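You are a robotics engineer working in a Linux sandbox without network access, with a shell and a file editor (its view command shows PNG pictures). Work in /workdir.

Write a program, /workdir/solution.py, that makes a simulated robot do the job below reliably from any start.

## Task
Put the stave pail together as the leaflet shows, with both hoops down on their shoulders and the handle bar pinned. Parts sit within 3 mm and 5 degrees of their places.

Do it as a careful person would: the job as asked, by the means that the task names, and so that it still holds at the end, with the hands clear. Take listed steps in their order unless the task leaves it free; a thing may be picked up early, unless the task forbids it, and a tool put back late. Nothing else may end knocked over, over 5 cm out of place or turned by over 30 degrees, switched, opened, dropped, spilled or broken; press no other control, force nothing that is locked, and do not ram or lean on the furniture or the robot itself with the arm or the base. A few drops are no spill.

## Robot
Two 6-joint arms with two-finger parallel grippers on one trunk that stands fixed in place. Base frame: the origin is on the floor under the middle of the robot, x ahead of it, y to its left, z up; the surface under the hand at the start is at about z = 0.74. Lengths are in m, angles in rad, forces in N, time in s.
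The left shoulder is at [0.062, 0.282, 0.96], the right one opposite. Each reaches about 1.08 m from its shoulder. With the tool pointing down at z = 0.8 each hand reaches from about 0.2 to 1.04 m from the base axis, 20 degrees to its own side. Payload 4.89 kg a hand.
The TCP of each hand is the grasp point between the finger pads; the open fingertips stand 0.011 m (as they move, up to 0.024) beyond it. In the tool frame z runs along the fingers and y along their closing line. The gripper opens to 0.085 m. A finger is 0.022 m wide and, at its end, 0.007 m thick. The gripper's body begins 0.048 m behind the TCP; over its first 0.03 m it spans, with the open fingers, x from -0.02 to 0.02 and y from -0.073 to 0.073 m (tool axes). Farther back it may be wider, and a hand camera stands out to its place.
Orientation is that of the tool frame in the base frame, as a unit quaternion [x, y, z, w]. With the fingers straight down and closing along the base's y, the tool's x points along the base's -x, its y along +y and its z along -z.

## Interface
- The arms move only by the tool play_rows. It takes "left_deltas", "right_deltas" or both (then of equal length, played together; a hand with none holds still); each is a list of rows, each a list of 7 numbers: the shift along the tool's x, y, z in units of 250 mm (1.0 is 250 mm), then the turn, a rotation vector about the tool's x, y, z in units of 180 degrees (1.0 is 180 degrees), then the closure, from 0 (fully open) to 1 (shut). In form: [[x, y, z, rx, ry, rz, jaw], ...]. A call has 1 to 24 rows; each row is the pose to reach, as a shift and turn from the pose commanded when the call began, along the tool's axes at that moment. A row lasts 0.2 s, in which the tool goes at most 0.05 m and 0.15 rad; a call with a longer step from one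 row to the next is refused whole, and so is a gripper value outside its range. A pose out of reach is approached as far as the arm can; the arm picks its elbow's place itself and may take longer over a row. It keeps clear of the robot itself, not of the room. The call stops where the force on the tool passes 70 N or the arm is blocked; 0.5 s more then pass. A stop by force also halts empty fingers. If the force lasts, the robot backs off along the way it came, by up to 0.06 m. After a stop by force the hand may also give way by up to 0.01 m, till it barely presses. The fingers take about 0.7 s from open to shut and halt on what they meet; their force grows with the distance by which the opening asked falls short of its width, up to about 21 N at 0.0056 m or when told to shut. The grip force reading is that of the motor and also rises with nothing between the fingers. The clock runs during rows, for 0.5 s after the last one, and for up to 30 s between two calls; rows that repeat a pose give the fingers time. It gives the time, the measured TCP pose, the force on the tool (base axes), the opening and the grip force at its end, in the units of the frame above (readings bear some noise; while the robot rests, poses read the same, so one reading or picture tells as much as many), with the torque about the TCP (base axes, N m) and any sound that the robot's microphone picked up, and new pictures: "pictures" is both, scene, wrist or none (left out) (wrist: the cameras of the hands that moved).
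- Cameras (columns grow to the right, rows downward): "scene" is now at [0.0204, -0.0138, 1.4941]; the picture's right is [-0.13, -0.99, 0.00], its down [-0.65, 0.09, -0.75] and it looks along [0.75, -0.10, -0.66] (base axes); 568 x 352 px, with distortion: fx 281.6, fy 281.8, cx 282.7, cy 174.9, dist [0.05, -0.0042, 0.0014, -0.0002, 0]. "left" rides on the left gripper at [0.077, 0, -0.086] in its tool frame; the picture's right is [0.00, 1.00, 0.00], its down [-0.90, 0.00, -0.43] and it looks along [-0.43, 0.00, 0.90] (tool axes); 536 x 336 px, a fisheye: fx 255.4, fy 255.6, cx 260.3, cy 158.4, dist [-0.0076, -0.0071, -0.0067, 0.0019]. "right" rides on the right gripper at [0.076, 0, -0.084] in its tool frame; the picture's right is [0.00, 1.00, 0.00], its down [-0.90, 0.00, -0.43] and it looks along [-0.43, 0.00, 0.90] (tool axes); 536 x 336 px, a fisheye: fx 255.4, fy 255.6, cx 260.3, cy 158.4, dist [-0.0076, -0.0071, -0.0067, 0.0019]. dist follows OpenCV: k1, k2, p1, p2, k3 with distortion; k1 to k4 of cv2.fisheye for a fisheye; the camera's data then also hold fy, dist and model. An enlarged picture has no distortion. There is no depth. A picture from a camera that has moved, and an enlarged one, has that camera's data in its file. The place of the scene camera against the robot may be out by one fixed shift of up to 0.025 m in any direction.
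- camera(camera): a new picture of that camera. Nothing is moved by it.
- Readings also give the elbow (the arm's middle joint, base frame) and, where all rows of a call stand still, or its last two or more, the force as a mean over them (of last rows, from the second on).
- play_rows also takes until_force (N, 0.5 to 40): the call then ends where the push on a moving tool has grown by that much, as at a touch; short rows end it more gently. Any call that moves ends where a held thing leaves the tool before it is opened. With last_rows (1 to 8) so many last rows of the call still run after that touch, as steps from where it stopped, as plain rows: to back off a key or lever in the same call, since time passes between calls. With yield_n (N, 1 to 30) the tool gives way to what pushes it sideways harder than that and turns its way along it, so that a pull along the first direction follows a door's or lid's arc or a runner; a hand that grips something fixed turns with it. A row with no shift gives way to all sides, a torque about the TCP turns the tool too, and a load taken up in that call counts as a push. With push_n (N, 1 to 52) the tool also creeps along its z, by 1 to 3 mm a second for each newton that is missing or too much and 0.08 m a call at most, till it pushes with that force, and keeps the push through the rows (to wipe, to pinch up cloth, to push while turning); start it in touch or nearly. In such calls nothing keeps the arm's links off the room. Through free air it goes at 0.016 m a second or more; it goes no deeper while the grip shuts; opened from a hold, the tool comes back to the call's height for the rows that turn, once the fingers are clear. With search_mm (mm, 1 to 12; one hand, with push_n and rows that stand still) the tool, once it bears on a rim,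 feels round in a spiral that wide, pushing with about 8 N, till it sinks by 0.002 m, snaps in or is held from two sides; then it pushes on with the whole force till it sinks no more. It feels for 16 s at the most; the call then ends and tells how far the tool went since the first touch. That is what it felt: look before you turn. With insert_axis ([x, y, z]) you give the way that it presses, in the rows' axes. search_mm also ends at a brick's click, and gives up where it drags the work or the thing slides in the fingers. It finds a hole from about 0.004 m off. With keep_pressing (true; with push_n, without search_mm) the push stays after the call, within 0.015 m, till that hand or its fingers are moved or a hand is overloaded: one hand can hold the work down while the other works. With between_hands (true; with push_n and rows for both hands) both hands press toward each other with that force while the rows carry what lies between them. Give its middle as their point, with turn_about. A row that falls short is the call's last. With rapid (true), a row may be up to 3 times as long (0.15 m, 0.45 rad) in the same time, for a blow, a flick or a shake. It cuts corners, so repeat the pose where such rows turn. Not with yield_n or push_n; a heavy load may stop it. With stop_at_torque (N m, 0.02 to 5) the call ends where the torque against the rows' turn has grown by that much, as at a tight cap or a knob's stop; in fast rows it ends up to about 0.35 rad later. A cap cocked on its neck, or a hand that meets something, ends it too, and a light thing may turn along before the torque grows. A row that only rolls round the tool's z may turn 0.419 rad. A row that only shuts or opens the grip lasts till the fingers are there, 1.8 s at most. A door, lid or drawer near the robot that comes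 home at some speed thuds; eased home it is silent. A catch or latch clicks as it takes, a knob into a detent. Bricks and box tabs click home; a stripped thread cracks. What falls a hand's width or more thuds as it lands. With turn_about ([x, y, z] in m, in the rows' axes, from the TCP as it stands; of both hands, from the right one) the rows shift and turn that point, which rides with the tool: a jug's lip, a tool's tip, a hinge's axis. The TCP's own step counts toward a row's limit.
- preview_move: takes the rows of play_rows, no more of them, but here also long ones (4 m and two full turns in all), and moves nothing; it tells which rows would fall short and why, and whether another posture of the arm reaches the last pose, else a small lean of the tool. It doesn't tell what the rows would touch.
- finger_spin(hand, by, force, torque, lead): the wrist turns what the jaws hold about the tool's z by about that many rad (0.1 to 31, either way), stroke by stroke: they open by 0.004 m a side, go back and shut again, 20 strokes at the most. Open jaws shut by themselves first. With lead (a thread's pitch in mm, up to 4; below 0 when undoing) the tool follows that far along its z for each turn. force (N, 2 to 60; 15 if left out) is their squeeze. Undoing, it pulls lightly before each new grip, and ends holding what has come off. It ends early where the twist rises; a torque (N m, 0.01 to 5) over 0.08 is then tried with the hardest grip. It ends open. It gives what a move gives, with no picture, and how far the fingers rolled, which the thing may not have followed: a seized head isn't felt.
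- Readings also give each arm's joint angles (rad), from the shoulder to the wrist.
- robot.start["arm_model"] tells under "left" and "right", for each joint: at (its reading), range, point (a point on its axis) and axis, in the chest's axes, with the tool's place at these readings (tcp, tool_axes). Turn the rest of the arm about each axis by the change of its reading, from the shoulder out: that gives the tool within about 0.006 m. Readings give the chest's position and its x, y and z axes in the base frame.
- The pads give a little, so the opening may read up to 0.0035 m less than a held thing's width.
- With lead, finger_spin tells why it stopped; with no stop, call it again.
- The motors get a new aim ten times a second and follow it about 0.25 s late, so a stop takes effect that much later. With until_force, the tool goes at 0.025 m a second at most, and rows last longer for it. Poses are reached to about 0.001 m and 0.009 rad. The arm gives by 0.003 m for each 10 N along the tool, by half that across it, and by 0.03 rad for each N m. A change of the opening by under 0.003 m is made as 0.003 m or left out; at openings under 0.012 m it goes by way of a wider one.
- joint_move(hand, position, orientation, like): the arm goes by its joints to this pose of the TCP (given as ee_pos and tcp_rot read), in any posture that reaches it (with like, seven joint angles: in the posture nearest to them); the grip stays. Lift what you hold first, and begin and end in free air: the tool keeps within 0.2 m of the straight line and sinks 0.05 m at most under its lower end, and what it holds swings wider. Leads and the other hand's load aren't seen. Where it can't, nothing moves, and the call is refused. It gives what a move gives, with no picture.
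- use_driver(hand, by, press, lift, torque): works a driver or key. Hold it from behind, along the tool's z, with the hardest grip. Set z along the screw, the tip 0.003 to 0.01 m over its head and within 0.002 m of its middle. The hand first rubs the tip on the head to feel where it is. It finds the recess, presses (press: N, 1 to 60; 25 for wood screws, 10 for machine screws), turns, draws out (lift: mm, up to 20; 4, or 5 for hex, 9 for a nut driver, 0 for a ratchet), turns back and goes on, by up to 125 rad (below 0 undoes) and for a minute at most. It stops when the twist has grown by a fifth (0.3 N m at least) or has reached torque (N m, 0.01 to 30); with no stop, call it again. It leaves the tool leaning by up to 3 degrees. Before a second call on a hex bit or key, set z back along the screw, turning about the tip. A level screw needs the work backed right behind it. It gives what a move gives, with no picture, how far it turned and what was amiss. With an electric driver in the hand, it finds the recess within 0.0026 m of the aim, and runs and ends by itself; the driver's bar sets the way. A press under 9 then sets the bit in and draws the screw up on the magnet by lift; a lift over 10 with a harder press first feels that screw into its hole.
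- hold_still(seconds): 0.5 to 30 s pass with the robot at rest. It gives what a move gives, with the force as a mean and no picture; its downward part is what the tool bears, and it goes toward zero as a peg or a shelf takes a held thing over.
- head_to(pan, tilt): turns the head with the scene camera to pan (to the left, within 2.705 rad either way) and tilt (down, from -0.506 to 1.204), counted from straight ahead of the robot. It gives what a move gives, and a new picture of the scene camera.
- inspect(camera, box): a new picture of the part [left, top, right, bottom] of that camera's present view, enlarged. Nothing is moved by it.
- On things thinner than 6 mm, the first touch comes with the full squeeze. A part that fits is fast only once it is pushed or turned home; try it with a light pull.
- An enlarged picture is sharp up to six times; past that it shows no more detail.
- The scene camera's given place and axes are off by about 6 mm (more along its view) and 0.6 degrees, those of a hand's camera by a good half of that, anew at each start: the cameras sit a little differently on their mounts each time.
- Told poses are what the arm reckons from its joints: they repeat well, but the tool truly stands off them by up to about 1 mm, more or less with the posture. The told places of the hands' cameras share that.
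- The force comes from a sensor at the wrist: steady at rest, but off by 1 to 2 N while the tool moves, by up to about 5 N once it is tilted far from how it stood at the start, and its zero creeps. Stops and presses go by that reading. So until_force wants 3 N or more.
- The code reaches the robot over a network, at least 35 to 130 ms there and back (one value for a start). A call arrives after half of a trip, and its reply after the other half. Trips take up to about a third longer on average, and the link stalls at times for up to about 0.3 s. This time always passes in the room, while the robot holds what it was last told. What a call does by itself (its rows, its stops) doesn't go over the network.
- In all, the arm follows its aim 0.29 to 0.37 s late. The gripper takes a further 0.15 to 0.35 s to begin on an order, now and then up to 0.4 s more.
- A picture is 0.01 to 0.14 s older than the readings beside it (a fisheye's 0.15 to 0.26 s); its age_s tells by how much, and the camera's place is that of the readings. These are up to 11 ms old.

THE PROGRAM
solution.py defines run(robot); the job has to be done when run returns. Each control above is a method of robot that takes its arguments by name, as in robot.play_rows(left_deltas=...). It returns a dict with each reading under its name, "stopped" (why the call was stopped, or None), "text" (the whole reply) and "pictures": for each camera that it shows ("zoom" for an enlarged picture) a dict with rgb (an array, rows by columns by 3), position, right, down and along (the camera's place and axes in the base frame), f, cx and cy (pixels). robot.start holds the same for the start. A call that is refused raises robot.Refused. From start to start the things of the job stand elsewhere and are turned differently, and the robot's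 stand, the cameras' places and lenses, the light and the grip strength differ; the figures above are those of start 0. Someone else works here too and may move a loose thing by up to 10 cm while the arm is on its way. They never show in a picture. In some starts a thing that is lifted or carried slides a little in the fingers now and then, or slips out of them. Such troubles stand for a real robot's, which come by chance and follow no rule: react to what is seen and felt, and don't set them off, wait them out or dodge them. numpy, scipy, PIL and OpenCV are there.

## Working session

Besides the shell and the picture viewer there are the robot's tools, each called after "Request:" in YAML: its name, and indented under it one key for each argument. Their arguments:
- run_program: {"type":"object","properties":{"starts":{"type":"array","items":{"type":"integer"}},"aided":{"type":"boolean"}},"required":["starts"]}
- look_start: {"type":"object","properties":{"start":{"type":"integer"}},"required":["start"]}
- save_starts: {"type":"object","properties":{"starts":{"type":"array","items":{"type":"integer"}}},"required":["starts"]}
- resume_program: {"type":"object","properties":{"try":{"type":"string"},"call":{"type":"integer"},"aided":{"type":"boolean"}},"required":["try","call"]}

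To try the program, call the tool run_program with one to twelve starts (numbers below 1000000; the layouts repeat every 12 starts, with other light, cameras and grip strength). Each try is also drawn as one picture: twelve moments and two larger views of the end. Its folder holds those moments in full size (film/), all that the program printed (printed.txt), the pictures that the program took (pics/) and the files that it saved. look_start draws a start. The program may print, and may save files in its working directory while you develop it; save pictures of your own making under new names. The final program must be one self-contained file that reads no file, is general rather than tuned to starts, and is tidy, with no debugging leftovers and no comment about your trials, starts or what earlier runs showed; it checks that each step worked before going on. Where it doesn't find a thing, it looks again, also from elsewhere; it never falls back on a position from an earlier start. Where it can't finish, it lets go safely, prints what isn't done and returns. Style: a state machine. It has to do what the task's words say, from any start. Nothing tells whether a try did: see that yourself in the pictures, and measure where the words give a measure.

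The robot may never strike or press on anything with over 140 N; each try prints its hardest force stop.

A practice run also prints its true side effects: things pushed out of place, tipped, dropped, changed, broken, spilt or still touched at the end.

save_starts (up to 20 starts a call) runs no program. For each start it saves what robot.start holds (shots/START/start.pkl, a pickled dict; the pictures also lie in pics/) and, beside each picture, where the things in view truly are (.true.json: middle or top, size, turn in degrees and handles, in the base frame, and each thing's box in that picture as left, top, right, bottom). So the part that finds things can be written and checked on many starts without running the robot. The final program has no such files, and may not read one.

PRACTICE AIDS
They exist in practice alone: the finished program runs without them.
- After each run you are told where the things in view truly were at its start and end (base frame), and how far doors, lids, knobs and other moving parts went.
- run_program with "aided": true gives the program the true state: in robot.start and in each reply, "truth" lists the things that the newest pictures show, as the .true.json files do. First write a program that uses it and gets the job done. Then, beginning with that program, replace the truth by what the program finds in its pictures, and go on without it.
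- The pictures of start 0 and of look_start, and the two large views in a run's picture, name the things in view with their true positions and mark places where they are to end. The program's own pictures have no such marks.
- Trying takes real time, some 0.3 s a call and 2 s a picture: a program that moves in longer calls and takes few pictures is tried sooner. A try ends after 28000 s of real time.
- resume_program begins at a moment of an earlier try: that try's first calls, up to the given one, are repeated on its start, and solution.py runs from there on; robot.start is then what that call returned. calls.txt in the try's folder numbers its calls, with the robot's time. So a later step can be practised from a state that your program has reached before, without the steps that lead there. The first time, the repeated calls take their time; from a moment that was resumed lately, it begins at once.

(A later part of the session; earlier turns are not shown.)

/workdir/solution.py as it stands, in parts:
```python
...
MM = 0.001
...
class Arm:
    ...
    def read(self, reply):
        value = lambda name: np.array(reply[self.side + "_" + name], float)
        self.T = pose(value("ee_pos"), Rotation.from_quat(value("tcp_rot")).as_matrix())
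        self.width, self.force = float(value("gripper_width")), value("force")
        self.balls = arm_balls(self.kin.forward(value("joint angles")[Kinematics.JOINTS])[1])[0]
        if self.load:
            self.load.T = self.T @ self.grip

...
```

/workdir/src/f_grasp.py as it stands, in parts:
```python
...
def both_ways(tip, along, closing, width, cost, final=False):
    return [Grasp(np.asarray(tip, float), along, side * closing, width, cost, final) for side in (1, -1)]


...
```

```bash
cd /workdir && sed -n 1,70p src/f_grasp.py; ls src; cat build.py
```

```text
from e_motion import *  # dev

# ------------------------------------------------------------------- grasps

class Grasp:
    """The tool's pose in a part's frame. With a `final` grasp the part can be put in its place."""

    def __init__(self, tip, along, closing, width, cost, final):
        self.T = pose(tip - along * fingertip(width), np.column_stack([np.cross(closing, along), closing, along]))
        self.width, self.cost, self.final = width, cost, final


def both_ways(tip, along, closing, width, cost, final=False):
    return [Grasp(np.asarray(tip, float), along, side * closing, width, cost, final) for side in (1, -1)]


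def degrees(*angles):
    return [math.radians(a) * side for a in angles for side in ((1, -1) if a else (1,))]


BALANCE = {kind: 0.455 * length for kind, length in STAVE_LENGTH.items()}


def width_grasps(kind):
    """From edge to edge of a stave: square to its faces, or aslant for a stave that lies rolled."""
    grasps = []
    for z in np.array([8, 22, 55, 70, 100, 130, 165] if kind == "long" else [8, 20, 30, 55, 65, 108]) * MM:
        outline = stave_outline(STAVE_RADII[np.searchsorted(SHOULDERS, z)])
        corner, offset = outline[outline[:, 0].argmax()], 12 * abs(z - BALANCE[kind])
        for face, lean in itertools.product((1, -1), degrees(0, 15, 30, 45)):
            for deep in np.array([10, 7, 4.5, 2.5] + [0.8, -1.5] * (face > 0)) * MM:
                tip = [0, corner[1] + face * (deep - 11 * MM * abs(math.sin(lean))), z]
                cost = offset + lean ** 2 + 150 * max(7 * MM - deep, 0)
                grasps += both_ways(tip, face * EY * math.cos(lean) + EZ * math.sin(lean), EX, 2 * corner[0], cost)
        for roll, deep in itertools.product(degrees(15, 30), np.array([7.5, 6, 4.5, 3.3]) * MM):
            closing, outward, _ = rot(roll * EZ).T
            across, out = outline @ closing[:2], outline[:5] @ outward[:2]
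            tip = (across.min() + across.max()) / 2 * closing + (out.min() - deep) * outward + z * EZ
            grasps += both_ways(tip, -outward, closing, np.ptp(across), offset + 2 * abs(roll) + 150 * (7.5 * MM - deep))
    return grasps


def stave_grasps(kind):
    top, long = STAVE_LENGTH[kind], kind == "long"
    thick = STAVE_RADII - APOTHEM
    grasps = width_grasps(kind)
    for tilt in degrees(0, 15, 30, 45, 60, 75, 90):
        along = np.array([math.sin(tilt), 0, -math.cos(tilt)])
        reach = (15 if long else 13 - 3 * abs(math.sin(2 * tilt))) * MM
        for aside in np.array([0, 4, -4, 8, -8]) * MM:
            centre = np.array([aside, thick[2] / 2, top - (22 if long else 14) * MM])
            grasps += both_ways(centre + reach * along, along, EY, thick[2], 1.2 * tilt ** 2 + 50 * abs(aside), True)
    for lean in degrees(0, 15, 30, 45):
        along = np.array([0, math.sin(lean), -math.cos(lean)])
        grasps += both_ways([0, 5 * MM, top - 12 * MM] + 10 * MM * along, along, EX, 38 * MM, 1 + lean ** 2)
    for lean in degrees(0, 15, 30, 45, 60, 90, 120, 135, 150, 165) + [math.pi]:
        along = np.array([math.cos(lean), 0, math.sin(lean)])
        for section, z in enumerate(np.array([20, 65, 106][:2 + long]) * MM):
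            for deep in np.array([12, 4, -4]) * MM:
                if math.sin(lean) > -0.8 and (abs(math.sin(lean)) < 0.6 or section == 0):
                    cost = 12 * abs(z - BALANCE[kind]) + 50 * (12 * MM - deep)
                    grasps += both_ways([0, thick[section] / 2, z] + deep * along, along, EY, thick[section], cost)
    return grasps


def crown_grasps(kind):
    """Shallow grasps on the top of a stave that stands in the pail."""
    thick, grasps = STAVE_RADII[2] - APOTHEM, []
    for tilt in degrees(0, 15, 30):
        along = np.array([math.sin(tilt), 0, -math.cos(tilt)])
__pycache__
a_geom.py
b_camera.py
c_shapes.py
d_fit.py
e_motion.py
f_grasp.py
g_find.py
h_job.py
"""Joins src/*.py into solution.py"""
import glob,re,sys
parts=[]
for f in sorted(glob.glob('/workdir/src/?_*.py')):
    parts.append(re.sub(r'^from \w+ import \*  # dev\n+','',open(f).read(),flags=re.M).rstrip('\n'))
open(sys.argv[1] if len(sys.argv)>1 else '/workdir/solution.py','w').write('\n\n\n'.join(parts)+'\n')
```

```bash
cd /workdir && python - <<'E'
p='src/f_grasp.py'
s=open(p).read()
old="""            grasps += both_ways(tip, -outward, closing, np.ptp(across), offset + 2 * abs(roll) + 150 * (7.5 * MM - deep))
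"""
new="""            cost = offset + 2 * abs(roll) + 150 * (7.5 * MM - deep)
            grasps += both_ways(tip, -outward, closing, np.ptp(across), cost)
"""
assert old in s
open(p,'w').write(s.replace(old,new))
E
python build.py && awk 'length>120' solution.py | head; cp solution.py dev/built_057.py; python -m pyflakes solution.py 2>/dev/null | head; python -c "import ast;ast.parse(open('solution.py').read())"; grep -n "open(\|truth\|pickle\|# dev" solution.py | head; df -h /workdir | tail -1
```

```text
/dev/vda        252G   12G   70G  15% /
```

Request:
run_program:
  starts: [94,95,96,97,98,99]

```text
start 94: the program ran to its end; ended at 907 s after 615 calls; force stops 0; side effects: none; picture: runs/057_start94/film.png
truly, at the start (base frame, m): pail bottom middle [0.689, 0.017, 0.754], turned -92.0 degrees; short stave middle [0.515, -0.171, 0.8], turned 173.0 degrees; short stave middle [0.846, -0.074, 0.8], turned 134.0 degrees; short stave middle [0.626, -0.144, 0.8], turned -139.0 degrees; long stave middle [0.891, -0.195, 0.755], turned -139.0 degrees; short stave middle [0.878, -0.003, 0.8], turned -44.0 degrees; short stave middle [0.831, -0.351, 0.8], turned -1.0 degrees; short stave middle [0.908, 0.351, 0.8], turned 24.0 degrees; short stave middle [0.858, 0.421, 0.8], turned 76.0 degrees; short stave middle [0.883, 0.294, 0.8], turned -20.0 degrees; long stave middle [0.874, 0.073, 0.829], turned 54.0 degrees; short stave middle [0.875, 0.186, 0.8], turned -102.0 degrees; short stave middle [0.813, 0.122, 0.8], turned 8.0 degrees; wide hoop middle [0.579, 0.304, 0.752], turned -4.0 degrees; narrow hoop middle [0.578, -0.296, 0.747], turned 176.0 degrees; handle bar middle [0.527, 0.04, 0.747], turned -112.0 degrees
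truly, at the end (base frame, m): pail bottom middle [0.689, 0.017, 0.754], turned -92.0 degrees; short stave middle [0.726, 0.078, 0.814], turned 149.0 degrees; short stave middle [0.654, 0.08, 0.814], turned -151.0 degrees; short stave middle [0.752, 0.052, 0.814], turned 119.0 degrees; long stave middle [0.691, 0.09, 0.843], turned 179.0 degrees; short stave middle [0.628, 0.053, 0.814], turned -121.0 degrees; short stave middle [0.724, -0.046, 0.814], turned 28.0 degrees; short stave middle [0.751, -0.02, 0.814], turned 59.0 degrees; short stave middle [0.617, 0.018, 0.814], turned -91.0 degrees; short stave middle [0.652, -0.045, 0.814], turned -31.0 degrees; long stave middle [0.688, -0.055, 0.843], turned -1.0 degrees; short stave middle [0.626, -0.018, 0.814], turned -60.0 degrees; short stave middle [0.761, 0.016, 0.814], turned 89.0 degrees; wide hoop middle [0.689, 0.017, 0.808], turned -96.0 degrees; narrow hoop middle [0.689, 0.017, 0.849], turned -124.0 degrees; handle bar middle [0.69, 0.012, 0.909], turned -91.0 degrees
Once more: the short stave has shifted in the hand
carry: stopped in row 9 (left hand): the held thing left the tool; the commanded pose is now the measured one
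Once more: the short stave has shifted in the hand
The pail is together.

start 95: the program ran to its end; ended at 755 s after 551 calls; force stops 0; side effects: none; picture: runs/057_start95/film.png
truly, at the start (base frame, m): pail bottom middle [0.71, 0.07, 0.754], turned -90.0 degrees; short stave middle [0.901, -0.254, 0.8], turned -168.0 degrees; short stave middle [0.865, -0.047, 0.8], turned -125.0 degrees; short stave middle [0.734, -0.288, 0.8], turned 96.0 degrees; long stave middle [0.658, -0.31, 0.753], turned -180.0 degrees; short stave middle [0.569, 0.112, 0.8], turned 161.0 degrees; short stave middle [0.861, 0.135, 0.8], turned 148.0 degrees; short stave middle [0.767, 0.193, 0.8], turned -67.0 degrees; short stave middle [0.839, 0.07, 0.8], turned 163.0 degrees; short stave middle [0.81, 0.433, 0.8], turned -118.0 degrees; long stave middle [0.872, 0.378, 0.746], turned 5.0 degrees; short stave middle [0.559, 0.162, 0.8], turned 132.0 degrees; short stave middle [0.708, 0.44, 0.8], turned -137.0 degrees; wide hoop middle [0.548, 0.393, 0.752], turned -49.0 degrees; narrow hoop middle [0.592, -0.19, 0.747], turned -90.0 degrees; handle bar middle [0.474, -0.112, 0.747], turned 91.0 degrees
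truly, at the end (base frame, m): pail bottom middle [0.71, 0.07, 0.754], turned -90.0 degrees; short stave middle [0.673, 0.131, 0.814], turned -150.0 degrees; short stave middle [0.647, 0.105, 0.814], turned -119.0 degrees; short stave middle [0.638, 0.068, 0.814], turned -90.0 degrees; long stave middle [0.709, 0.142, 0.843], turned 180.0 degrees; short stave middle [0.745, 0.132, 0.814], turned 150.0 degrees; short stave middle [0.772, 0.106, 0.814], turned 120.0 degrees; short stave middle [0.674, 0.007, 0.814], turned -30.0 degrees; short stave middle [0.746, 0.008, 0.814], turned 30.0 degrees; short stave middle [0.649, 0.033, 0.814], turned -60.0 degrees; long stave middle [0.71, -0.003, 0.843], turned 0.0 degrees; short stave middle [0.772, 0.035, 0.814], turned 60.0 degrees; short stave middle [0.782, 0.07, 0.814], turned 91.0 degrees; wide hoop middle [0.71, 0.07, 0.808], turned -152.0 degrees; narrow hoop middle [0.71, 0.069, 0.85], turned -104.0 degrees; handle bar middle [0.71, 0.065, 0.909], turned -89.0 degrees
Once more: the stave is not down in the groove
Once more: the handle bar sticks
The pail is together.

start 96: the program ran to its end; ended at 1323 s after 844 calls; force stops 0; side effects: none; picture: runs/057_start96/film.png
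truly, at the start (base frame, m): pail bottom middle [0.66, 0.02, 0.754], turned -90.0 degrees; short stave middle [0.796, -0.153, 0.753], turned 1.0 degrees; short stave middle [0.624, -0.158, 0.8], turned -65.0 degrees; short stave middle [0.722, -0.298, 0.809], turned -59.0 degrees; long stave middle [0.845, -0.19, 0.746], turned -171.0 degrees; short stave middle [0.884, -0.072, 0.79], turned -71.0 degrees; short stave middle [0.808, -0.384, 0.8], turned 139.0 degrees; short stave middle [0.818, 0.128, 0.8], turned -122.0 degrees; short stave middle [0.823, 0.213, 0.8], turned 32.0 degrees; short stave middle [0.471, 0.234, 0.8], turned 58.0 degrees; long stave middle [0.793, 0.071, 0.829], turned 26.0 degrees; short stave middle [0.541, -0.077, 0.8], turned -48.0 degrees; short stave middle [0.75, 0.393, 0.8], turned -50.0 degrees; wide hoop middle [0.553, 0.364, 0.752], turned 100.0 degrees; narrow hoop middle [0.545, -0.332, 0.747], turned 112.0 degrees; handle bar middle [0.535, 0.163, 0.747], turned 5.0 degrees
truly, at the end (base frame, m): pail bottom middle [0.66, 0.02, 0.754], turned -90.0 degrees; short stave middle [0.588, 0.019, 0.814], turned -90.0 degrees; short stave middle [0.723, -0.015, 0.814], turned 61.0 degrees; short stave middle [0.698, -0.042, 0.814], turned 31.0 degrees; long stave middle [0.659, 0.092, 0.843], turned -180.0 degrees; short stave middle [0.598, 0.055, 0.814], turned -119.0 degrees; short stave middle [0.732, 0.021, 0.814], turned 91.0 degrees; short stave middle [0.696, 0.082, 0.814], turned 151.0 degrees; short stave middle [0.624, -0.042, 0.814], turned -30.0 degrees; short stave middle [0.598, -0.016, 0.814], turned -60.0 degrees; long stave middle [0.662, -0.053, 0.843], turned 1.0 degrees; short stave middle [0.722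, 0.057, 0.814], turned 121.0 degrees; short stave middle [0.623, 0.081, 0.814], turned -149.0 degrees; wide hoop middle [0.661, 0.02, 0.808], turned 41.0 degrees; narrow hoop middle [0.661, 0.02, 0.85], turned 172.0 degrees; handle bar middle [0.661, 0.014, 0.909], turned -89.0 degrees
pick: the short stave is not where it should be
The pail is together.

start 97: the program ran to its end; ended at 902 s after 626 calls; force stops 0; side effects: none; picture: runs/057_start97/film.png
truly, at the start (base frame, m): pail bottom middle [0.835, 0.038, 0.754], turned -87.0 degrees; short stave middle [0.98, -0.344, 0.8], turned 7.0 degrees; short stave middle [0.786, -0.147, 0.8], turned 152.0 degrees; short stave middle [0.705, 0.041, 0.8], turned -84.0 degrees; long stave middle [0.719, -0.133, 0.829], turned 22.0 degrees; short stave middle [0.588, 0.105, 0.8], turned -80.0 degrees; short stave middle [1.043, -0.244, 0.8], turned 80.0 degrees; short stave middle [0.957, 0.424, 0.8], turned -86.0 degrees; short stave middle [0.699, 0.123, 0.8], turned -156.0 degrees; short stave middle [0.886, 0.413, 0.8], turned -33.0 degrees; long stave middle [0.764, 0.195, 0.761], turned 116.0 degrees; short stave middle [0.968, -0.105, 0.8], turned -128.0 degrees; short stave middle [0.696, -0.055, 0.8], turned 150.0 degrees; wide hoop middle [0.656, 0.303, 0.752], turned 79.0 degrees; narrow hoop middle [0.673, -0.284, 0.747], turned 178.0 degrees; handle bar middle [0.639, 0.071, 0.747], turned -91.0 degrees
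truly, at the end (base frame, m): pail bottom middle [0.777, 0.031, 0.754], turned -79.0 degrees; short stave middle [0.752, -0.036, 0.814], turned -20.0 degrees; short stave middle [0.73, 0.085, 0.814], turned -139.0 degrees; short stave middle [0.844, 0.007, 0.814], turned 69.0 degrees; long stave middle [0.789, -0.039, 0.843], turned 10.0 degrees; short stave middle [0.822, -0.024, 0.814], turned 40.0 degrees; short stave middle [0.706, 0.018, 0.814], turned -79.0 degrees; short stave middle [0.722, -0.015, 0.814], turned -50.0 degrees; short stave middle [0.832, 0.078, 0.814], turned 130.0 degrees; short stave middle [0.847, 0.044, 0.814], turned 99.0 degrees; long stave middle [0.763, 0.103, 0.843], turned -169.0 degrees; short stave middle [0.709, 0.055, 0.814], turned -109.0 degrees; short stave middle [0.802, 0.099, 0.814], turned 160.0 degrees; wide hoop middle [0.777, 0.032, 0.808], turned 26.0 degrees; narrow hoop middle [0.777, 0.032, 0.85], turned 126.0 degrees; handle bar middle [0.777, 0.027, 0.909], turned -80.0 degrees
Once more: the stave is not down in the groove
Once more: the stave is not down in the groove
Once more: the handle bar sticks
The pail is together.

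start 98: the program ran to its end; ended at 1090 s after 770 calls; force stops 0; side effects: none; picture: runs/057_start98/film.png
truly, at the start (base frame, m): pail bottom middle [0.681, 0.1, 0.754], turned 79.0 degrees; short stave middle [0.88, -0.048, 0.8], turned 72.0 degrees; short stave middle [0.668, -0.038, 0.8], turned 42.0 degrees; short stave middle [0.781, -0.312, 0.8], turned -37.0 degrees; long stave middle [0.77, -0.092, 0.838], turned -171.0 degrees; short stave middle [0.618, -0.125, 0.8], turned 30.0 degrees; short stave middle [0.591, -0.051, 0.8], turned 25.0 degrees; short stave middle [0.834, 0.007, 0.8], turned 7.0 degrees; short stave middle [0.845, 0.095, 0.8], turned -36.0 degrees; short stave middle [0.882, 0.305, 0.8], turned 38.0 degrees; long stave middle [0.891, 0.396, 0.746], turned -23.0 degrees; short stave middle [0.873, 0.458, 0.8], turned -50.0 degrees; short stave middle [0.82, 0.294, 0.809], turned -85.0 degrees; wide hoop middle [0.58, 0.383, 0.752], turned -59.0 degrees; narrow hoop middle [0.588, -0.267, 0.747], turned 167.0 degrees; handle bar middle [0.531, 0.15, 0.747], turned -89.0 degrees
truly, at the end (base frame, m): pail bottom middle [0.681, 0.1, 0.754], turned 79.0 degrees; short stave middle [0.611, 0.115, 0.814], turned -101.0 degrees; short stave middle [0.628, 0.148, 0.814], turned -132.0 degrees; short stave middle [0.613, 0.078, 0.814], turned -71.0 degrees; long stave middle [0.695, 0.169, 0.843], turned 169.0 degrees; short stave middle [0.752, 0.086, 0.814], turned 79.0 degrees; short stave middle [0.75, 0.123, 0.814], turned 109.0 degrees; short stave middle [0.736, 0.053, 0.814], turned 48.0 degrees; short stave middle [0.634, 0.047, 0.814], turned -41.0 degrees; short stave middle [0.705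, 0.033, 0.814], turned 19.0 degrees; long stave middle [0.668, 0.03, 0.843], turned -11.0 degrees; short stave middle [0.658, 0.169, 0.814], turned -162.0 degrees; short stave middle [0.729, 0.154, 0.814], turned 139.0 degrees; wide hoop middle [0.682, 0.101, 0.808], turned -131.0 degrees; narrow hoop middle [0.681, 0.1, 0.85], turned -131.0 degrees; handle bar middle [0.681, 0.092, 0.909], turned -101.0 degrees
Once more: the short stave has shifted in the hand
Once more: the short stave has shifted in the hand
pick: stopped in row 3 (right hand): the held thing left the tool; the commanded pose is now the measured one
Not done. Not fitted: none. Askew: handle bar.

start 99: the program ran to its end; ended at 1120 s after 741 calls; force stops 0; side effects: none; picture: runs/057_start99/film.png
truly, at the start (base frame, m): pail bottom middle [0.76, 0.07, 0.754], turned -90.0 degrees; short stave middle [0.918, -0.286, 0.8], turned -170.0 degrees; short stave middle [0.94, 0.015, 0.8], turned 110.0 degrees; short stave middle [0.685, -0.059, 0.8], turned 45.0 degrees; long stave middle [0.963, -0.162, 0.746], turned -153.0 degrees; short stave middle [0.763, -0.06, 0.8], turned -18.0 degrees; short stave middle [0.718, 0.221, 0.8], turned 169.0 degrees; short stave middle [0.855, 0.201, 0.8], turned -127.0 degrees; short stave middle [0.651, 0.279, 0.8], turned 66.0 degrees; short stave middle [0.804, 0.503, 0.747], turned 178.0 degrees; long stave middle [0.795, 0.121, 0.776], turned 86.0 degrees; short stave middle [0.571, 0.025, 0.8], turned 158.0 degrees; short stave middle [0.92, 0.17, 0.8], turned -84.0 degrees; wide hoop middle [0.644, 0.425, 0.752], turned -92.0 degrees; narrow hoop middle [0.655, -0.21, 0.747], turned -99.0 degrees; handle bar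 middle [0.638, 0.133, 0.747], turned 87.0 degrees
truly, at the end (base frame, m): pail bottom middle [0.748, 0.066, 0.754], turned -97.0 degrees; short stave middle [0.72, 0.132, 0.814], turned -157.0 degrees; short stave middle [0.677, 0.075, 0.814], turned -97.0 degrees; short stave middle [0.805, 0.023, 0.814], turned 53.0 degrees; long stave middle [0.759, 0.138, 0.843], turned 172.0 degrees; short stave middle [0.776, 0.0, 0.814], turned 23.0 degrees; short stave middle [0.815, 0.094, 0.814], turned 113.0 degrees; short stave middle [0.819, 0.057, 0.814], turned 83.0 degrees; short stave middle [0.705, 0.009, 0.814], turned -37.0 degrees; short stave middle [0.682, 0.038, 0.814], turned -67.0 degrees; long stave middle [0.739, -0.005, 0.843], turned -7.0 degrees; short stave middle [0.793, 0.123, 0.814], turned 142.0 degrees; short stave middle [0.691, 0.109, 0.814], turned -127.0 degrees; wide hoop middle [0.749, 0.066, 0.808], turned -161.0 degrees; narrow hoop middle [0.748, 0.066, 0.85], turned -167.0 degrees; handle bar middle [0.748, 0.061, 0.909], turned -97.0 degrees
carry: the pail is not where it should be
Once more: the handle bar has shifted in the hand
Not done. Not fitted: none. Askew: handle bar.
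```

```bash
cd /workdir && cat dev/ends.py && python dev/ends.py 057; ls runs/057_start98 runs/057_start98/pics | tail -30
```

```text
"""ends.py RUN: the last three enlarged pictures of each try, one row a try"""
import sys,glob,cv2,numpy as np
rows=[]
for d in sorted(glob.glob(f'/workdir/runs/{sys.argv[1]}_*')):
    f=sorted(glob.glob(d+'/pics/*_zoom.png'),key=lambda p:int(p.split('/')[-1].split('_')[0]))[-3:]
    ims=[cv2.imread(p) for p in f]; ims=[cv2.resize(i,(i.shape[1]*330//i.shape[0],330),interpolation=cv2.INTER_AREA) for i in ims]
    r=np.hstack(ims); cv2.putText(r,d.split('/')[-1],(3,14),0,0.5,(0,255,255),1); rows.append(r)
w=max(r.shape[1] for r in rows)
cv2.imwrite('/workdir/v/a.png',np.vstack([np.pad(r,((0,0),(0,w-r.shape[1]),(0,0))) for r in rows]))
797_zoom.json
797_zoom.png
800_zoom.json
800_zoom.png
801_zoom.json
801_zoom.png
802_zoom.json
802_zoom.png
805_zoom.json
805_zoom.png
806_zoom.json
806_zoom.png
807_zoom.json
807_zoom.png
810_zoom.json
810_zoom.png
811_zoom.json
811_zoom.png
812_zoom.json
812_zoom.png
816_zoom.json
816_zoom.png
817_zoom.json
817_zoom.png
818_zoom.json
818_zoom.png
820_zoom.json
820_zoom.png
821_zoom.json
821_zoom.png
```

```bash
cd /workdir && grep -n "def \|^class " src/h_job.py
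```

```text
13:class Pail:
16:    def __init__(self, bottom):
21:    def take_stock(self, world):
34:    def imagined(self, world, shift, last):
42:    def between_steps(self):
46:    def members(self):
50:    def points(self):
53:    def landmarks(self, kind):
62:    def next_step(self):
69:    def place(self, slot):
81:    def staves(self):
85:    def hoops(self):
88:    def stray(self, slot):
99:    def unknowns(self):
104:    def shortfall(self, bar):
108:    def bar_pose(self):
115:    def stave_seats(self, slot, free):
129:    def seats(self, kind, free):
165:class Job:
168:    def __init__(self, robot):
174:    def run(self):
185:    def setback(self, state, trouble):
190:    def retry(self, reason):
206:    def space(self, arm):
209:    def travel(self, arm, goal):
215:    def make_room(self, arm):
219:    def go_home(self):
223:    def stand_off(self, arm, T, direction, distances):
239:    def grasp(self, arm, thing, grasp):
250:    def release(self, arm, play=RELEASE):
255:    def take_hold(self, hold):
267:    def take_both(self, *wanted):
279:    def set_upright(self, arm):
285:    def tour(self, aside):
303:    def look(self, arm, points, context=np.zeros((0, 3))):
308:    def measure_loose(self, arm, thing):
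321:    def held(self, arm):
324:    def find_load(self, arm, views):
343:    def measure_load(self, arm, with_pail=False):
360:    def measure_bar(self):
372:    def is_down(self):
377:    def measure_pail(self, views):
406:    def loose(self, *kinds):
409:    def seats(self):
421:    def clearing(self, planner, *what):
429:    def set_aside(self, things):
434:    def mending(self):
450:    def survey(self):
480:    def clear_site(self):
499:    def draw(self):
507:    def choose(self):
524:    def pick(self):
544:    def park(self):
559:    def drag(self):
576:    def hand_over(self):
595:    def carry(self):
612:    def goal(self, k):
615:    def set_stave(self):
624:    def let_go(self, play=RELEASE):
631:    def inspect(self):
649:    def straighten(self):
660:    def spread(self):
670:    def lay_hoop(self):
679:    def press_hoop(self):
704:    def thread_bar(self):
716:    def seat_bar(self):
729:    def slide_bar(self):
743:    def set_pin(self):
752:    def recover(self):
769:    def finish(self):
773:    def abandon(self):
783:    def report(self):
793:def run(robot):
```

View /workdir/v/a.png

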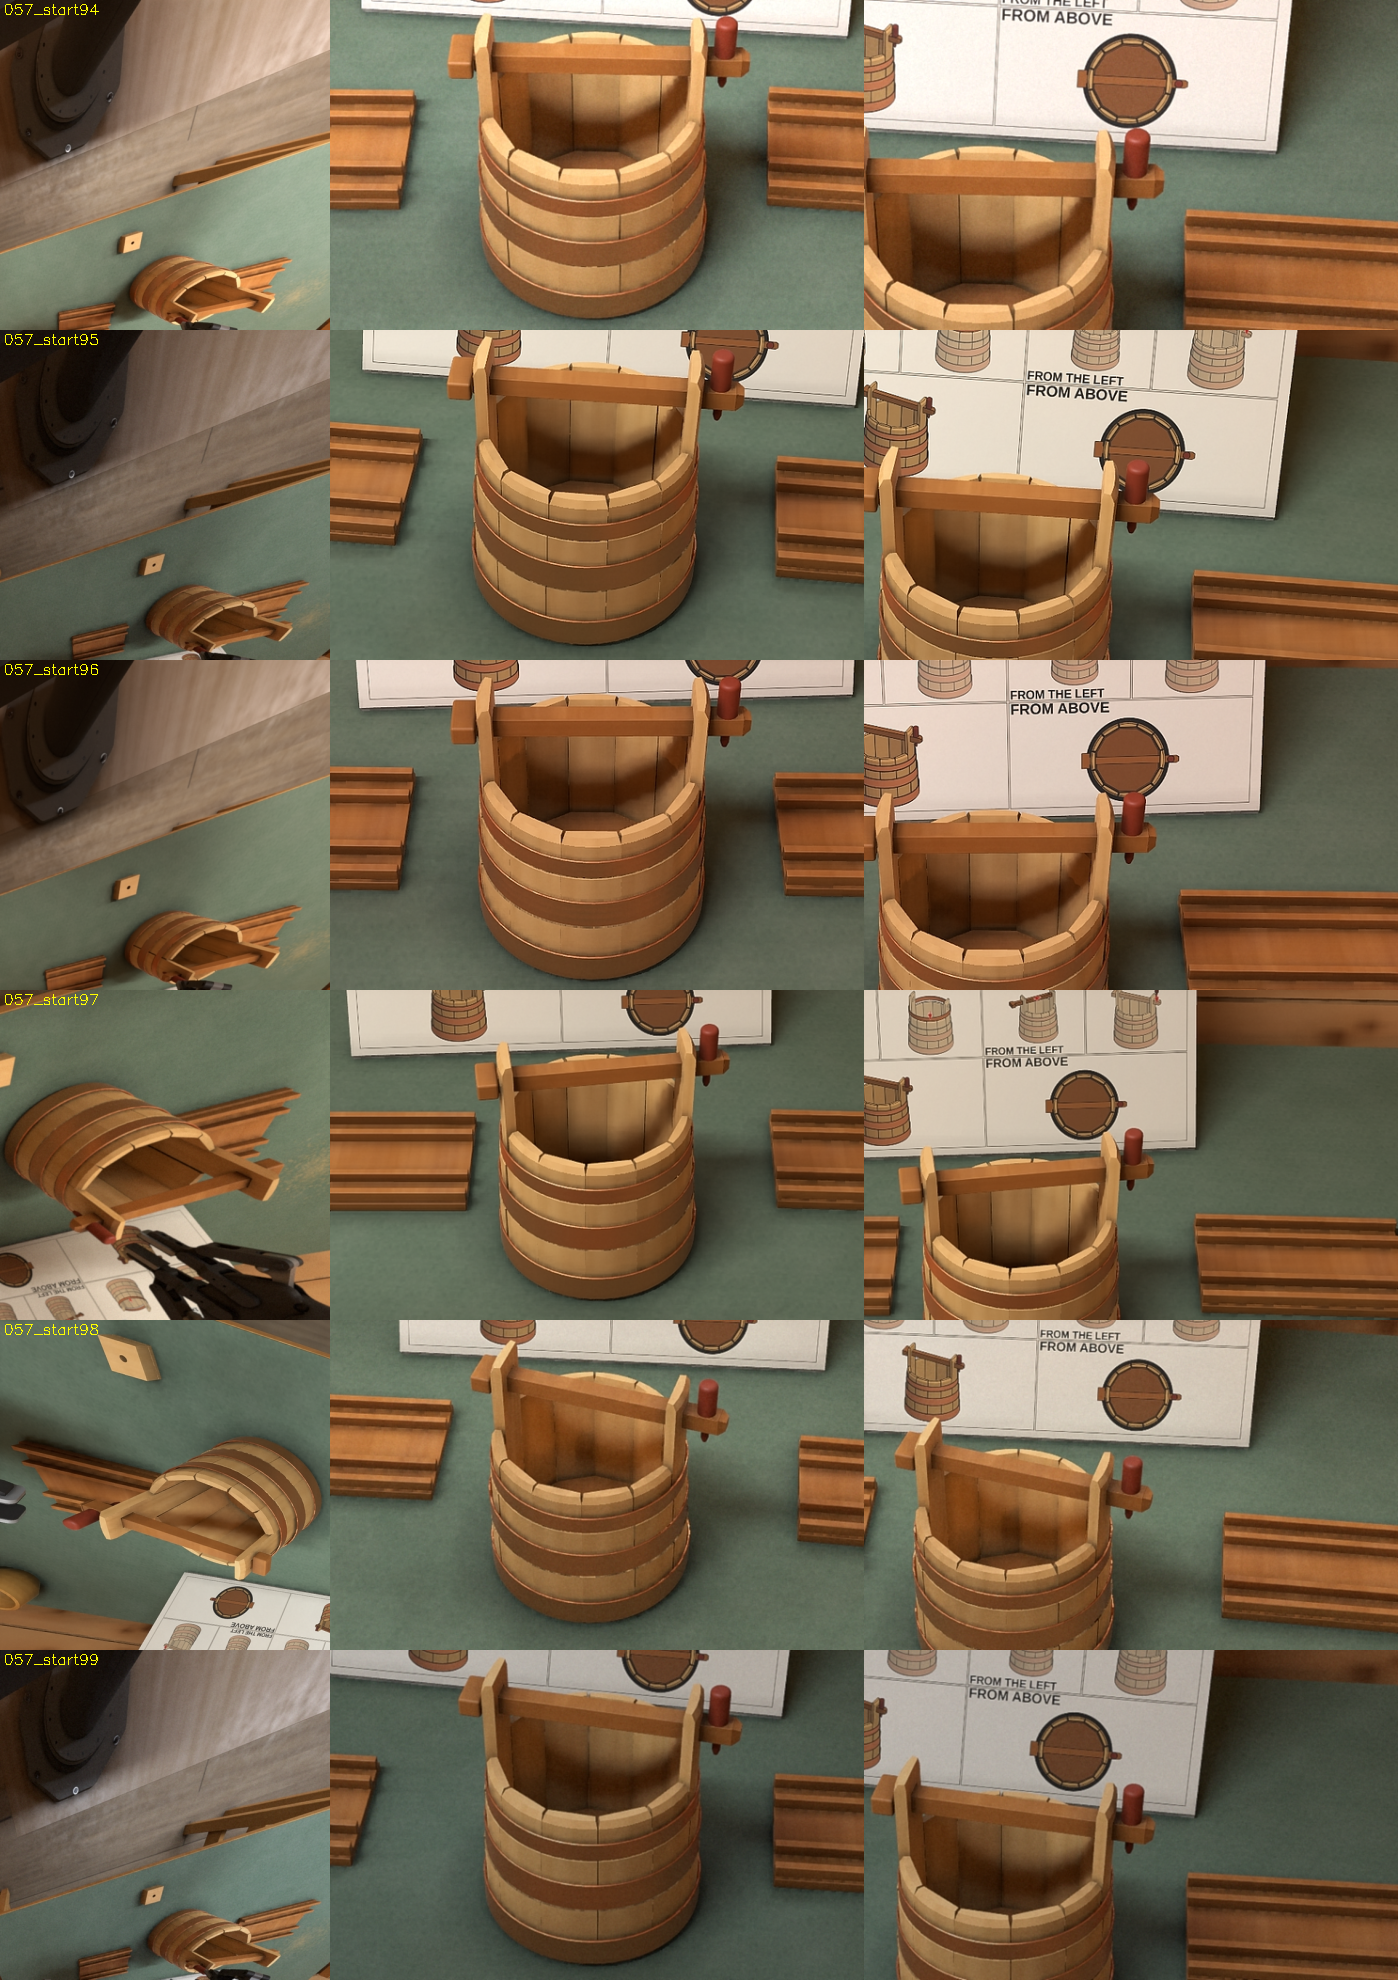

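```bash
cd /workdir && sed -n 1,405p src/h_job.py
```

```text
from g_find import *  # dev

# --------------------------------------------------------------------- pail

LONG_SLOTS, FAR_SLOTS, NEAR_SLOTS = (0, 6), (7, 8, 9, 10, 11), (1, 2, 3, 4, 5)
STEPS = [("long", LONG_SLOTS), ("short", FAR_SLOTS), ("short", NEAR_SLOTS),
         ("wide", ("wide",)), ("narrow", ("narrow",)), ("bar", ("bar",)), ("pin", ("pin",))]
NAMES = {"bottom": "bottom", "short": "short stave", "long": "long stave", "wide": "wide hoop", "narrow": "narrow hoop",
         "bar": "handle bar", "pin": "pin"}
BAR_Y, BAR_PLAY = -5.3 * MM, 1.6 * MM                # the bar's place, and from there on till its head bears


class Pail:
    """The bottom and the parts put on it so far. The bottom's y points to the left long stave."""

    def __init__(self, bottom):
        bottom.T = pose(bottom.T[:3, 3], rot(wrap(yaw_of(bottom.T), FACET) * EZ))
        self.bottom = bottom
        self.parts = {}

    def take_stock(self, world):
        """Count as fitted just those things that are at a place in the pail."""
        self.parts = {}
        for kind, slots in STEPS[:-1]:
            for slot, thing in itertools.product(slots, world.of_kind(kind)):
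                off = thing.middle - apply(self.place(slot), thing.shape.middle)
                near = np.linalg.norm(off * [1, 1, 0.1 if kind in HOOPS else 1]) < 8 * MM
                if near and (kind not in STAVE_LENGTH or gap(thing.T, self.place(slot))[1] < 0.2):
                    self.parts[slot] = thing
        for pin in world.of_kind("pin") if "bar" in self.parts else []:
            if gap(pin.T, self.place("pin"))[0] < 5 * MM:
                self.parts["pin"] = pin

    def imagined(self, world, shift, last):
        """The world without its loose parts, and with the pail moved by the shift and built up to the last kind."""
        steps = STEPS[:1 + max(k for k, (kind, _) in enumerate(STEPS) if kind == last)]
        built = [Thing(kind, shifted(self.place(slot), shift))
                 for kind, slots in steps for slot in slots if slot != "pin"]
        return world.changed(world.of_kind(*NAMES), built + [self.bottom.at(shifted(self.bottom.T, shift))])

    @property
    def between_steps(self):
        return len(self.parts) in itertools.accumulate(len(slots) for _, slots in STEPS)

    @property
    def members(self):
        return [self.bottom, *self.parts.values()]

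    @property
    def points(self):
        return np.vstack([t.skin[::60] for t in self.members])

    def landmarks(self, kind):
        """What a hand's camera should take in to line up a part of this kind."""
        if kind in STAVE_LENGTH:
            return self.bottom.skin[::200]
        if kind == "pin":
            return apply(self.parts["bar"].T, cuboid((0.03, BAR_END), (-0.02, 0.02), (0,)))
        tops = layers((polygon(STAVE_RADII[2], FACETS), STAVE_TOP), (polygon(STAVE_RADII[2], 2, math.pi / 2), 0.19))
        return apply(self.bottom.T, tops)

    def next_step(self):
        for kind, slots in STEPS:
            free = [slot for slot in slots if slot not in self.parts]
            if free:
                return kind, free
        return None, []

    def place(self, slot):
        """Where the part for a slot is to end."""
        T = self.bottom.T
        if slot in HOOPS:
            return T @ pose(HOOP_Z[slot] * EZ)
        if slot == "bar":
            return T @ pose([0, BAR_Y, FLOOR + EYE_Z], rot(-math.pi / 2 * EZ))
        if slot == "pin":
            return pose(apply(self.parts["bar"].T, BAR_HOLE * EX) + (BAR_SIDE / 2 - PIN_SHAFT) * EZ, T[:3, :3])
        return T @ turned(slot * FACET * EZ) @ pose([0, APOTHEM + 0.4 * MM, FLOOR])

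    @property
    def staves(self):
        return {slot: part for slot, part in self.parts.items() if part.kind in STAVE_LENGTH}

    @property
    def hoops(self):
        return {slot: part for slot, part in self.parts.items() if part.kind in HOOPS}

    def stray(self, slot):
        """How far a part is from its place: at its middle, or about half of that at a stave's top or a hoop's rim."""
        part, place = self.parts[slot], self.place(slot)
        middle = part.middle - apply(place, part.shape.middle)
        if part.kind in HOOPS:
            tilt = abs(wrap(tilt_of(part.T), math.pi))
            return max(abs(middle[2]), 0.55 * (abs(middle[2]) + HOOPS[slot][0] * tilt))
        top = middle + (part.T - place)[:3, 2] * part.shape.middle[2]
        return max(np.linalg.norm(middle), 0.55 * np.linalg.norm(top))

    @property
    def unknowns(self):
        """The pail may have been nudged as a whole, and the bar may have slid in it."""
        bar = [part for part in self.members if part.kind == "bar"]
        return [Unknown(group, NUDGED) for group in ([part for part in self.members if part not in bar], bar) if group]

    def shortfall(self, bar):
        """How far the bar has yet to go lengthwise to be at its place."""
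        return -(inv(self.place("bar")) @ bar.T)[0, 3]

    def bar_pose(self):
        """The bar's place, in line with the holes as they now stand."""
        T = self.place("bar")
        left, right = (apply(self.parts[slot].T, np.array([0, 5 * MM, EYE_Z])) for slot in LONG_SLOTS)
        along = unit(right - left)
        return pose(left + along * (along @ (T[:3, 3] - left)), frame(along, T[:3, 2])[:, [2, 1, 0]] * [1, -1, 1])

    def stave_seats(self, slot, free):
        T = self.place(slot)
        hover = T @ pose(19 * MM * EZ)
        beside = [self.parts.get((slot + side) % FACETS) for side in (1, -1)]
        cost = 3.0 * (all(beside) and len(free) > 1) + 1.0 * (not any(p and p.kind == "long" for p in beside))
        cost += 0.7 * (not any(beside))
        starts = [(hover @ pose([0, 0.025, 0.006]), 0.4), (hover @ pose(0.115 * EZ), 0.8)]
        if not any(beside):
            starts.append((hover @ pose(0.012 * EZ), 0.0))
        for side, part in zip((1, -1), beside):
            if any(beside) and not part:
                starts.append((self.place(slot + 0.5 * side) @ pose(0.027 * EZ), 0.0))
        return [Seat(slot, [start, hover, T], cost + extra) for start, extra in starts]

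    def seats(self, kind, free):
        if kind in STAVE_LENGTH:
            return [seat for slot in free for seat in self.stave_seats(slot, free)]
        T = self.place(kind)
        if kind == "bar":
            travel = BAR_END - BAR_Y + BAR_PLAY + STAVE_RADII[2]
            ends = [T @ pose(BAR_PLAY * EX, rot(roll * EX)) for roll in (0, math.pi)]
            return [Seat(kind, [end @ pose(-(travel + back) * EX) for back in (0.015, 0.004)] + [end]) for end in ends]
        ends = [T @ turned(k * math.pi / 12 * EZ) for k in range(24)]
        if kind == "pin":
            return [Seat(kind, [shifted(end, (PIN_SHAFT + up) * EZ) for up in (0.02, 0.004)] + [end]) for end in ends]
        height = HOOPS[kind][1]
        heights = [FLOOR + STAVE_LENGTH["long"] + 0.012, STAVE_TOP + 0.004, STAVE_TOP + 0.0035 + PINCH[kind] - height]
        ends += [end @ pose(height * EZ, rot(math.pi * EX)) for end in ends]
        return [Seat(kind, [shifted(end, (z - HOOP_Z[kind]) * EZ) for z in heights]) for end in ends]


# ------------------------------------------------------------- state machine

IN_HAND = (0.004, 0.0005, 0.004, 0.02, 0.08, 0.02)
LYING = (0.004, 0.004, 0.001, 0.01, 0.01, 0.08)
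NUDGED = (0.004, 0.004, 1e-6, 1e-6, 1e-6, 0.03)
LEANING = (0.001, 0.0005, 0.0003, 0.04, 0.012, 0.02)
RESTING = (0.001, 0.001, 0.001, 0.004, 0.004, 0.001)
ASTRAY, SLID, ASKEW = 2.0 * MM, 2.5 * MM, 3.0 * MM
RETRIES, SETBACKS, MENDINGS, CLEARINGS, MOST_STATES = 5, 8, 8, 20, 700
PROBES = np.array([0, 0, -1.3, 1.3, -2.6, 2.6]) * MM

# From where a hand's camera surveys the table: ahead of its middle, to the hand's side of it, yaw and tilt.
LOOKOUTS = [(-0.30, 0.40, 0, 0), (-0.30, 0.10, 0, 0), (-0.12, 0.02, 0, 0), (-0.08, 0.24, 0, 0.1),
            (-0.08, 0.45, 0, 0.1), (0.06, 0.38, 0, 0.1), (0.04, 0.16, 0, 0.15), (-0.02, 0.10, 1.3, 0),
            (-0.22, 0.10, 1.3, 0), (0.0, 0.30, 2.6, 0), (-0.20, 0.42, -1.5, 0), (0.04, 0.42, -1.5, 0),
            (0.0, 0.18, -1.5, 0)]
TALLEST = 0.26


class Job:
    """Each state is a method that does one step and gives the next state."""

    def __init__(self, robot):
        self.rig, self.world, self.pail = Rig(robot), World(), None
        self.arm = self.rig.arms[0]
        self.plan = self.slot = self.way = self.helper = self.after_parking = None
        self.retries = self.catches = self.setbacks = self.mendings = self.clearings = self.progress = 0

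    def run(self):
        state = self.survey
        for _ in range(MOST_STATES):
            try:
                state = state()
            except (Trouble, ValueError, cv2.error, self.rig.robot.Refused) as trouble:
                state = self.setback(state, trouble)
            if not state:
                return
        self.abandon()

    def setback(self, state, trouble):
        print(f"{state.__name__}: {trouble}")
        self.setbacks += 1
        return self.recover if self.setbacks < SETBACKS + 4 else self.abandon

    def retry(self, reason):
        """Back the load out the way it came, to line it up anew."""
        self.retries += 1
        if self.retries > RETRIES:
            raise Trouble(reason)
        print(f"Once more: {reason}")
        arm, other = self.arm, self.rig.other(self.arm)
        if arm.trail:
            self.rig.withdraw(arm, *arm.trail[::-1])
        if other.load:
            self.release(other)
            self.make_room(arm)
        return self.carry

    # ---- moving

    def space(self, arm):
        return Space(self.world, [arm.load], self.rig.other(arm))

    def travel(self, arm, goal):
        if max(gap(arm.T, goal)) > 0.002:
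            arm.trail = []
            self.rig.run(arm, Route(self.space(arm), arm, goal).rows())
        arm.trail = []

    def make_room(self, arm):
        other = self.rig.other(arm)
        self.travel(other, home_pose(other))

    def go_home(self):
        for arm in sorted(self.rig.arms, key=lambda arm: -arm.T[2, 3]):
            self.travel(arm, home_pose(arm))

    def stand_off(self, arm, T, direction, distances):
        """The first pose along a direction that is well clear of the things, else the farthest that can be had."""
        space, best = self.space(arm), shifted(T, distances[0] * direction)
        carried = apply(arm.grip, arm.load.shape.sparse) if arm.load else None
        width = arm.width if arm.load else arm.opening
        before = -math.inf
        for distance in distances:
            goal = shifted(T, distance * direction)
            clearance = space.gaps(arm.kin, arm.joints(goal), width, carried)[0][0]
            if not arm.reaches(goal) or clearance < min(before - MM, 5 * MM):
                break
            best, before = goal, clearance
            if clearance > 0.016:
                break
        return best

    def grasp(self, arm, thing, grasp):
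        T, opening = thing.T @ grasp.T, arm.opening
        self.rig.slide(arm, backed(T, gap(arm.T, T)[0]), backed(T, 0.022))
        if self.rig.feel(arm, T, force=6):
            raise Trouble(f"the fingers met something on the way to the {NAMES[thing.kind]}")
        self.rig.set_jaws(arm, grasp.width - 8 * MM if grasp.width > 0.025 else 0.0)
        if abs(arm.width - grasp.width) > 3 * MM:
            self.rig.set_jaws(arm, opening)
            raise Trouble(f"the fingers did not close on the {NAMES[thing.kind]}")
        arm.load, arm.grip, arm.opening = thing, inv(grasp.T), 0.0

    def release(self, arm, play=RELEASE):
        arm.load = None
        self.rig.set_jaws(arm, arm.width + play)
        self.rig.withdraw(arm, self.stand_off(arm, arm.T, -arm.T[:3, 2], (0.04, 0.06, 0.09, 0.12)))

    def take_hold(self, hold):
        """Grip a part where it stands."""
        arm, part = hold.arm, hold.thing
        arm.opening = hold.opening
        T = part.T @ hold.grasp.T
        self.travel(arm, self.stand_off(arm, T, -T[:3, 2], (0.04, 0.08, 0.12)))
        if part in self.pail.members:
            self.measure_pail(self.look(arm, part.skin[::20], self.pail.points))
        else:
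            self.measure_loose(arm, part)
        self.grasp(arm, part, hold.grasp)

    def take_both(self, *wanted):
        """Grip two parts, each given with its grasps. Gives the hands in that order, or none if there is no way."""
        holds = [plan_holds(self.world, self.rig.arms, part, grasps) for part, grasps in wanted]
        pairs = sorted(itertools.product(*holds), key=lambda pair: pair[0].cost + pair[1].cost)
        for first, second in pairs:
            if first.stance.leaves_room(second.arm, second.stance.T, OPEN, 0.012):
                self.make_room(first.arm)
                self.take_hold(first)
                self.take_hold(second)
                return [first.arm, second.arm]
        return []

    def set_upright(self, arm):
        slot = next(slot for slot, part in self.pail.parts.items() if part is arm.load)
        self.rig.feel(arm, arm.holding(self.pail.place(slot)), force=12)

    # ---- looking

    def tour(self, aside):
        """Pictures from above, by each hand in turn. Until they are read, all the room below counts as filled."""
        world, views = self.world, []
        lid = min(world.table_z + TALLEST, min(arm.T[2, 3] for arm in self.rig.arms) - 0.04)
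        world.clutter = layers((lattice(world.table, 0.012), lid))
        for arm in self.rig.arms:
            self.make_room(arm)
            arm.opening = OPEN
            for ahead, out, yaw, tilt in LOOKOUTS:
                x, y = world.table.mean(0) + [ahead + aside, (out + aside) * arm.kin.sign]
                R = rot((yaw + 10 * aside) * arm.kin.sign * EZ) @ rot(-tilt * EY) @ DOWN
                T = pose([x, y, world.table_z + TALLEST + 0.08], R)
                if arm.reaches(T) and self.space(arm).gaps(arm.kin, arm.joints(T), OPEN)[0][0] > 0.015:
                    self.travel(arm, T)
                    views.append(self.rig.picture(arm.side))
        self.go_home()
        return views

    def look(self, arm, points, context=np.zeros((0, 3))):
        """Enlarged views of the points from all cameras; the far ones take in the context too."""
        rig, wide = self.rig, np.vstack([points, context])
        return rig.zoom(arm.side, points) + rig.zoom("scene", wide) + rig.zoom(rig.other(arm).side, wide)

    def measure_loose(self, arm, thing):
        world = self.world
        views, others = self.look(arm, thing.skin[::20]), [t for t in world.things if t is not thing]
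        spread = np.minimum(LYING, freedom(world, thing))
        adjust([Unknown([thing], spread)], views, others, camera="jitter")
        other_way = right_way_round(world, thing, views, others)
        if gap(other_way.T, thing.T)[1] > 1 or freedom(world, other_way) == FLAT != freedom(world, thing):
            thing.T, thing.score = other_way.T, other_way.score
        if thing.score < SEEN:
            raise Trouble(f"the {NAMES[thing.kind]} is not where it should be")
        if thing.kind in ("bar", "pin"):
            fit_lengthwise(thing, views, others, spread)

    def held(self, arm):
        return Unknown([arm.load], IN_HAND, arm.T @ pose(0.01 * EZ))

    def find_load(self, arm, views):
        """Find how the load lies in the hand, even if it has turned or slid there. Tells whether it is seen."""
        load, pads = arm.load, arm.T @ pose(0.01 * EZ)
        guesses = [load.at(load.T)]
        slips = [pose(z * EZ, rot(turn * EY)) for z in (0, 0.008) for turn in degrees(0, 7, 17, 32, 52)]
        slips += [turned(turn * axis) for axis in (EX, EZ) for turn in (0.3, -0.3)]
        others = [t for t in self.world.things if t is not load]
        if fit(guesses[0], views, others, COARSE[1:], IN_HAND, pads) < SURE + 0.1:
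            guesses += [load.at(pads @ slip @ inv(pads) @ load.T) for slip in slips]
            for guess in guesses[1:]:
                fit(guess, views, others, COARSE, IN_HAND, pads)
        best = max(guesses, key=lambda guess: guess.score * guess.visible / (guess.visible + 20))
        if best.score > 0.3:
            load.T = best.T
            if load.kind in ("bar", "pin"):
                fit_lengthwise(load, views, others, IN_HAND, pads)
            arm.grip = inv(arm.T) @ load.T
        return best.score > 0.3

    def measure_load(self, arm, with_pail=False):
        """Find how the load lies in the hand, and where the pail stands against it."""
        load, pail = arm.load, self.pail
        if with_pail:
            views = self.look(arm, np.vstack([load.skin[::20], pail.landmarks(load.kind)]), pail.points)
        else:
            views = self.look(arm, load.skin[::20])
        seen = self.find_load(arm, views)
        if with_pail:
            adjust([Unknown(pail.members, NUDGED)], views, self.world.things, (6, 4, 2.5))
        adjust([self.held(arm)] + (pail.unknowns if with_pail else []), views, self.world.things, FINE, "jitter")
        arm.grip = inv(arm.T) @ load.T
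        if load.visible > 20 and not (seen and load.score > SEEN):
            raise Trouble(f"the {NAMES[load.kind]} is not seen in the hand")
        if with_pail and borne_out(pail.members) < FAINT:
            raise Trouble("the pail is not where it should be")

    def measure_bar(self):
        """Find the held bar, the stave that the other hand braces, and the rest of the pail."""
        arm, stave = self.arm, self.rig.other(self.arm).load
        views = self.look(arm, np.vstack([arm.load.skin[::20], stave.skin[::40]]), self.pail.points)
        if not self.find_load(arm, views):
            raise Trouble("the handle bar is not seen in the hand")
        rest = [t for t in self.pail.members if t is not stave]
        unknowns = [self.held(arm), Unknown([stave], LEANING, stave.T), Unknown(rest, NUDGED)]
        adjust(unknowns, views, self.world.things, FINE, "jitter")
        for hand in self.rig.arms:
            hand.grip = inv(hand.T) @ hand.load.T

    def is_down(self):
        load = self.arm.load
        off = load.middle - apply(self.pail.place(self.slot), load.shape.middle)
        return off[2] < 2.5 * MM and np.linalg.norm(off) < 5 * MM

    def measure_pail(self, views):
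        """Find the pail, and then each of its parts by itself."""
        pail, things = self.pail, self.world.things
        adjust([Unknown(pail.members, NUDGED)], views, things, COARSE[1:], "jitter")
        if borne_out(pail.members) < FAINT:
            raise Trouble("the pail is not where it should be")
        for slot, stave in pail.staves.items():
            tries = []
            for lean in (0, 0.03, 0.06, 0.09, -0.02):
                stave.T = pail.place(slot) @ turned(lean * EX)
                tries.append((fit(stave, views, things, FINE, LEANING, stave.T) - 2 * abs(lean), stave.T))
            stave.T = max(tries, key=lambda pair: pair[0])[1]
        for hoop in pail.hoops.values():
            hoop.T = pail.place(hoop.kind)
            if fit(hoop, views, things, FINE, RESTING) < SURE:
                caught = hoop_on(pail.bottom, hoop.kind, views, [t for t in things if t is not hoop])
                hoop.T = caught.T if caught.score > hoop.score + 0.1 else hoop.T
        if "bar" in pail.parts:
            fit_lengthwise(pail.parts["bar"], views, things, FREE)
        if "pin" in pail.parts:
            pin = pail.parts["pin"]
            pin.T = shifted(pin.T, (pail.place("pin") - pin.T)[:3, 3] * [1, 1, 0])
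        unknowns = [Unknown([t], LEANING, t.T) for t in pail.staves.values()]
        unknowns += [Unknown([t], RESTING if t.kind in HOOPS else FREE)
                     for t in pail.parts.values() if t.kind not in STAVE_LENGTH]
        adjust(unknowns + [Unknown([pail.bottom], FIXED)], views, things, FINE[1:], "jitter")

    # ---- planning
```

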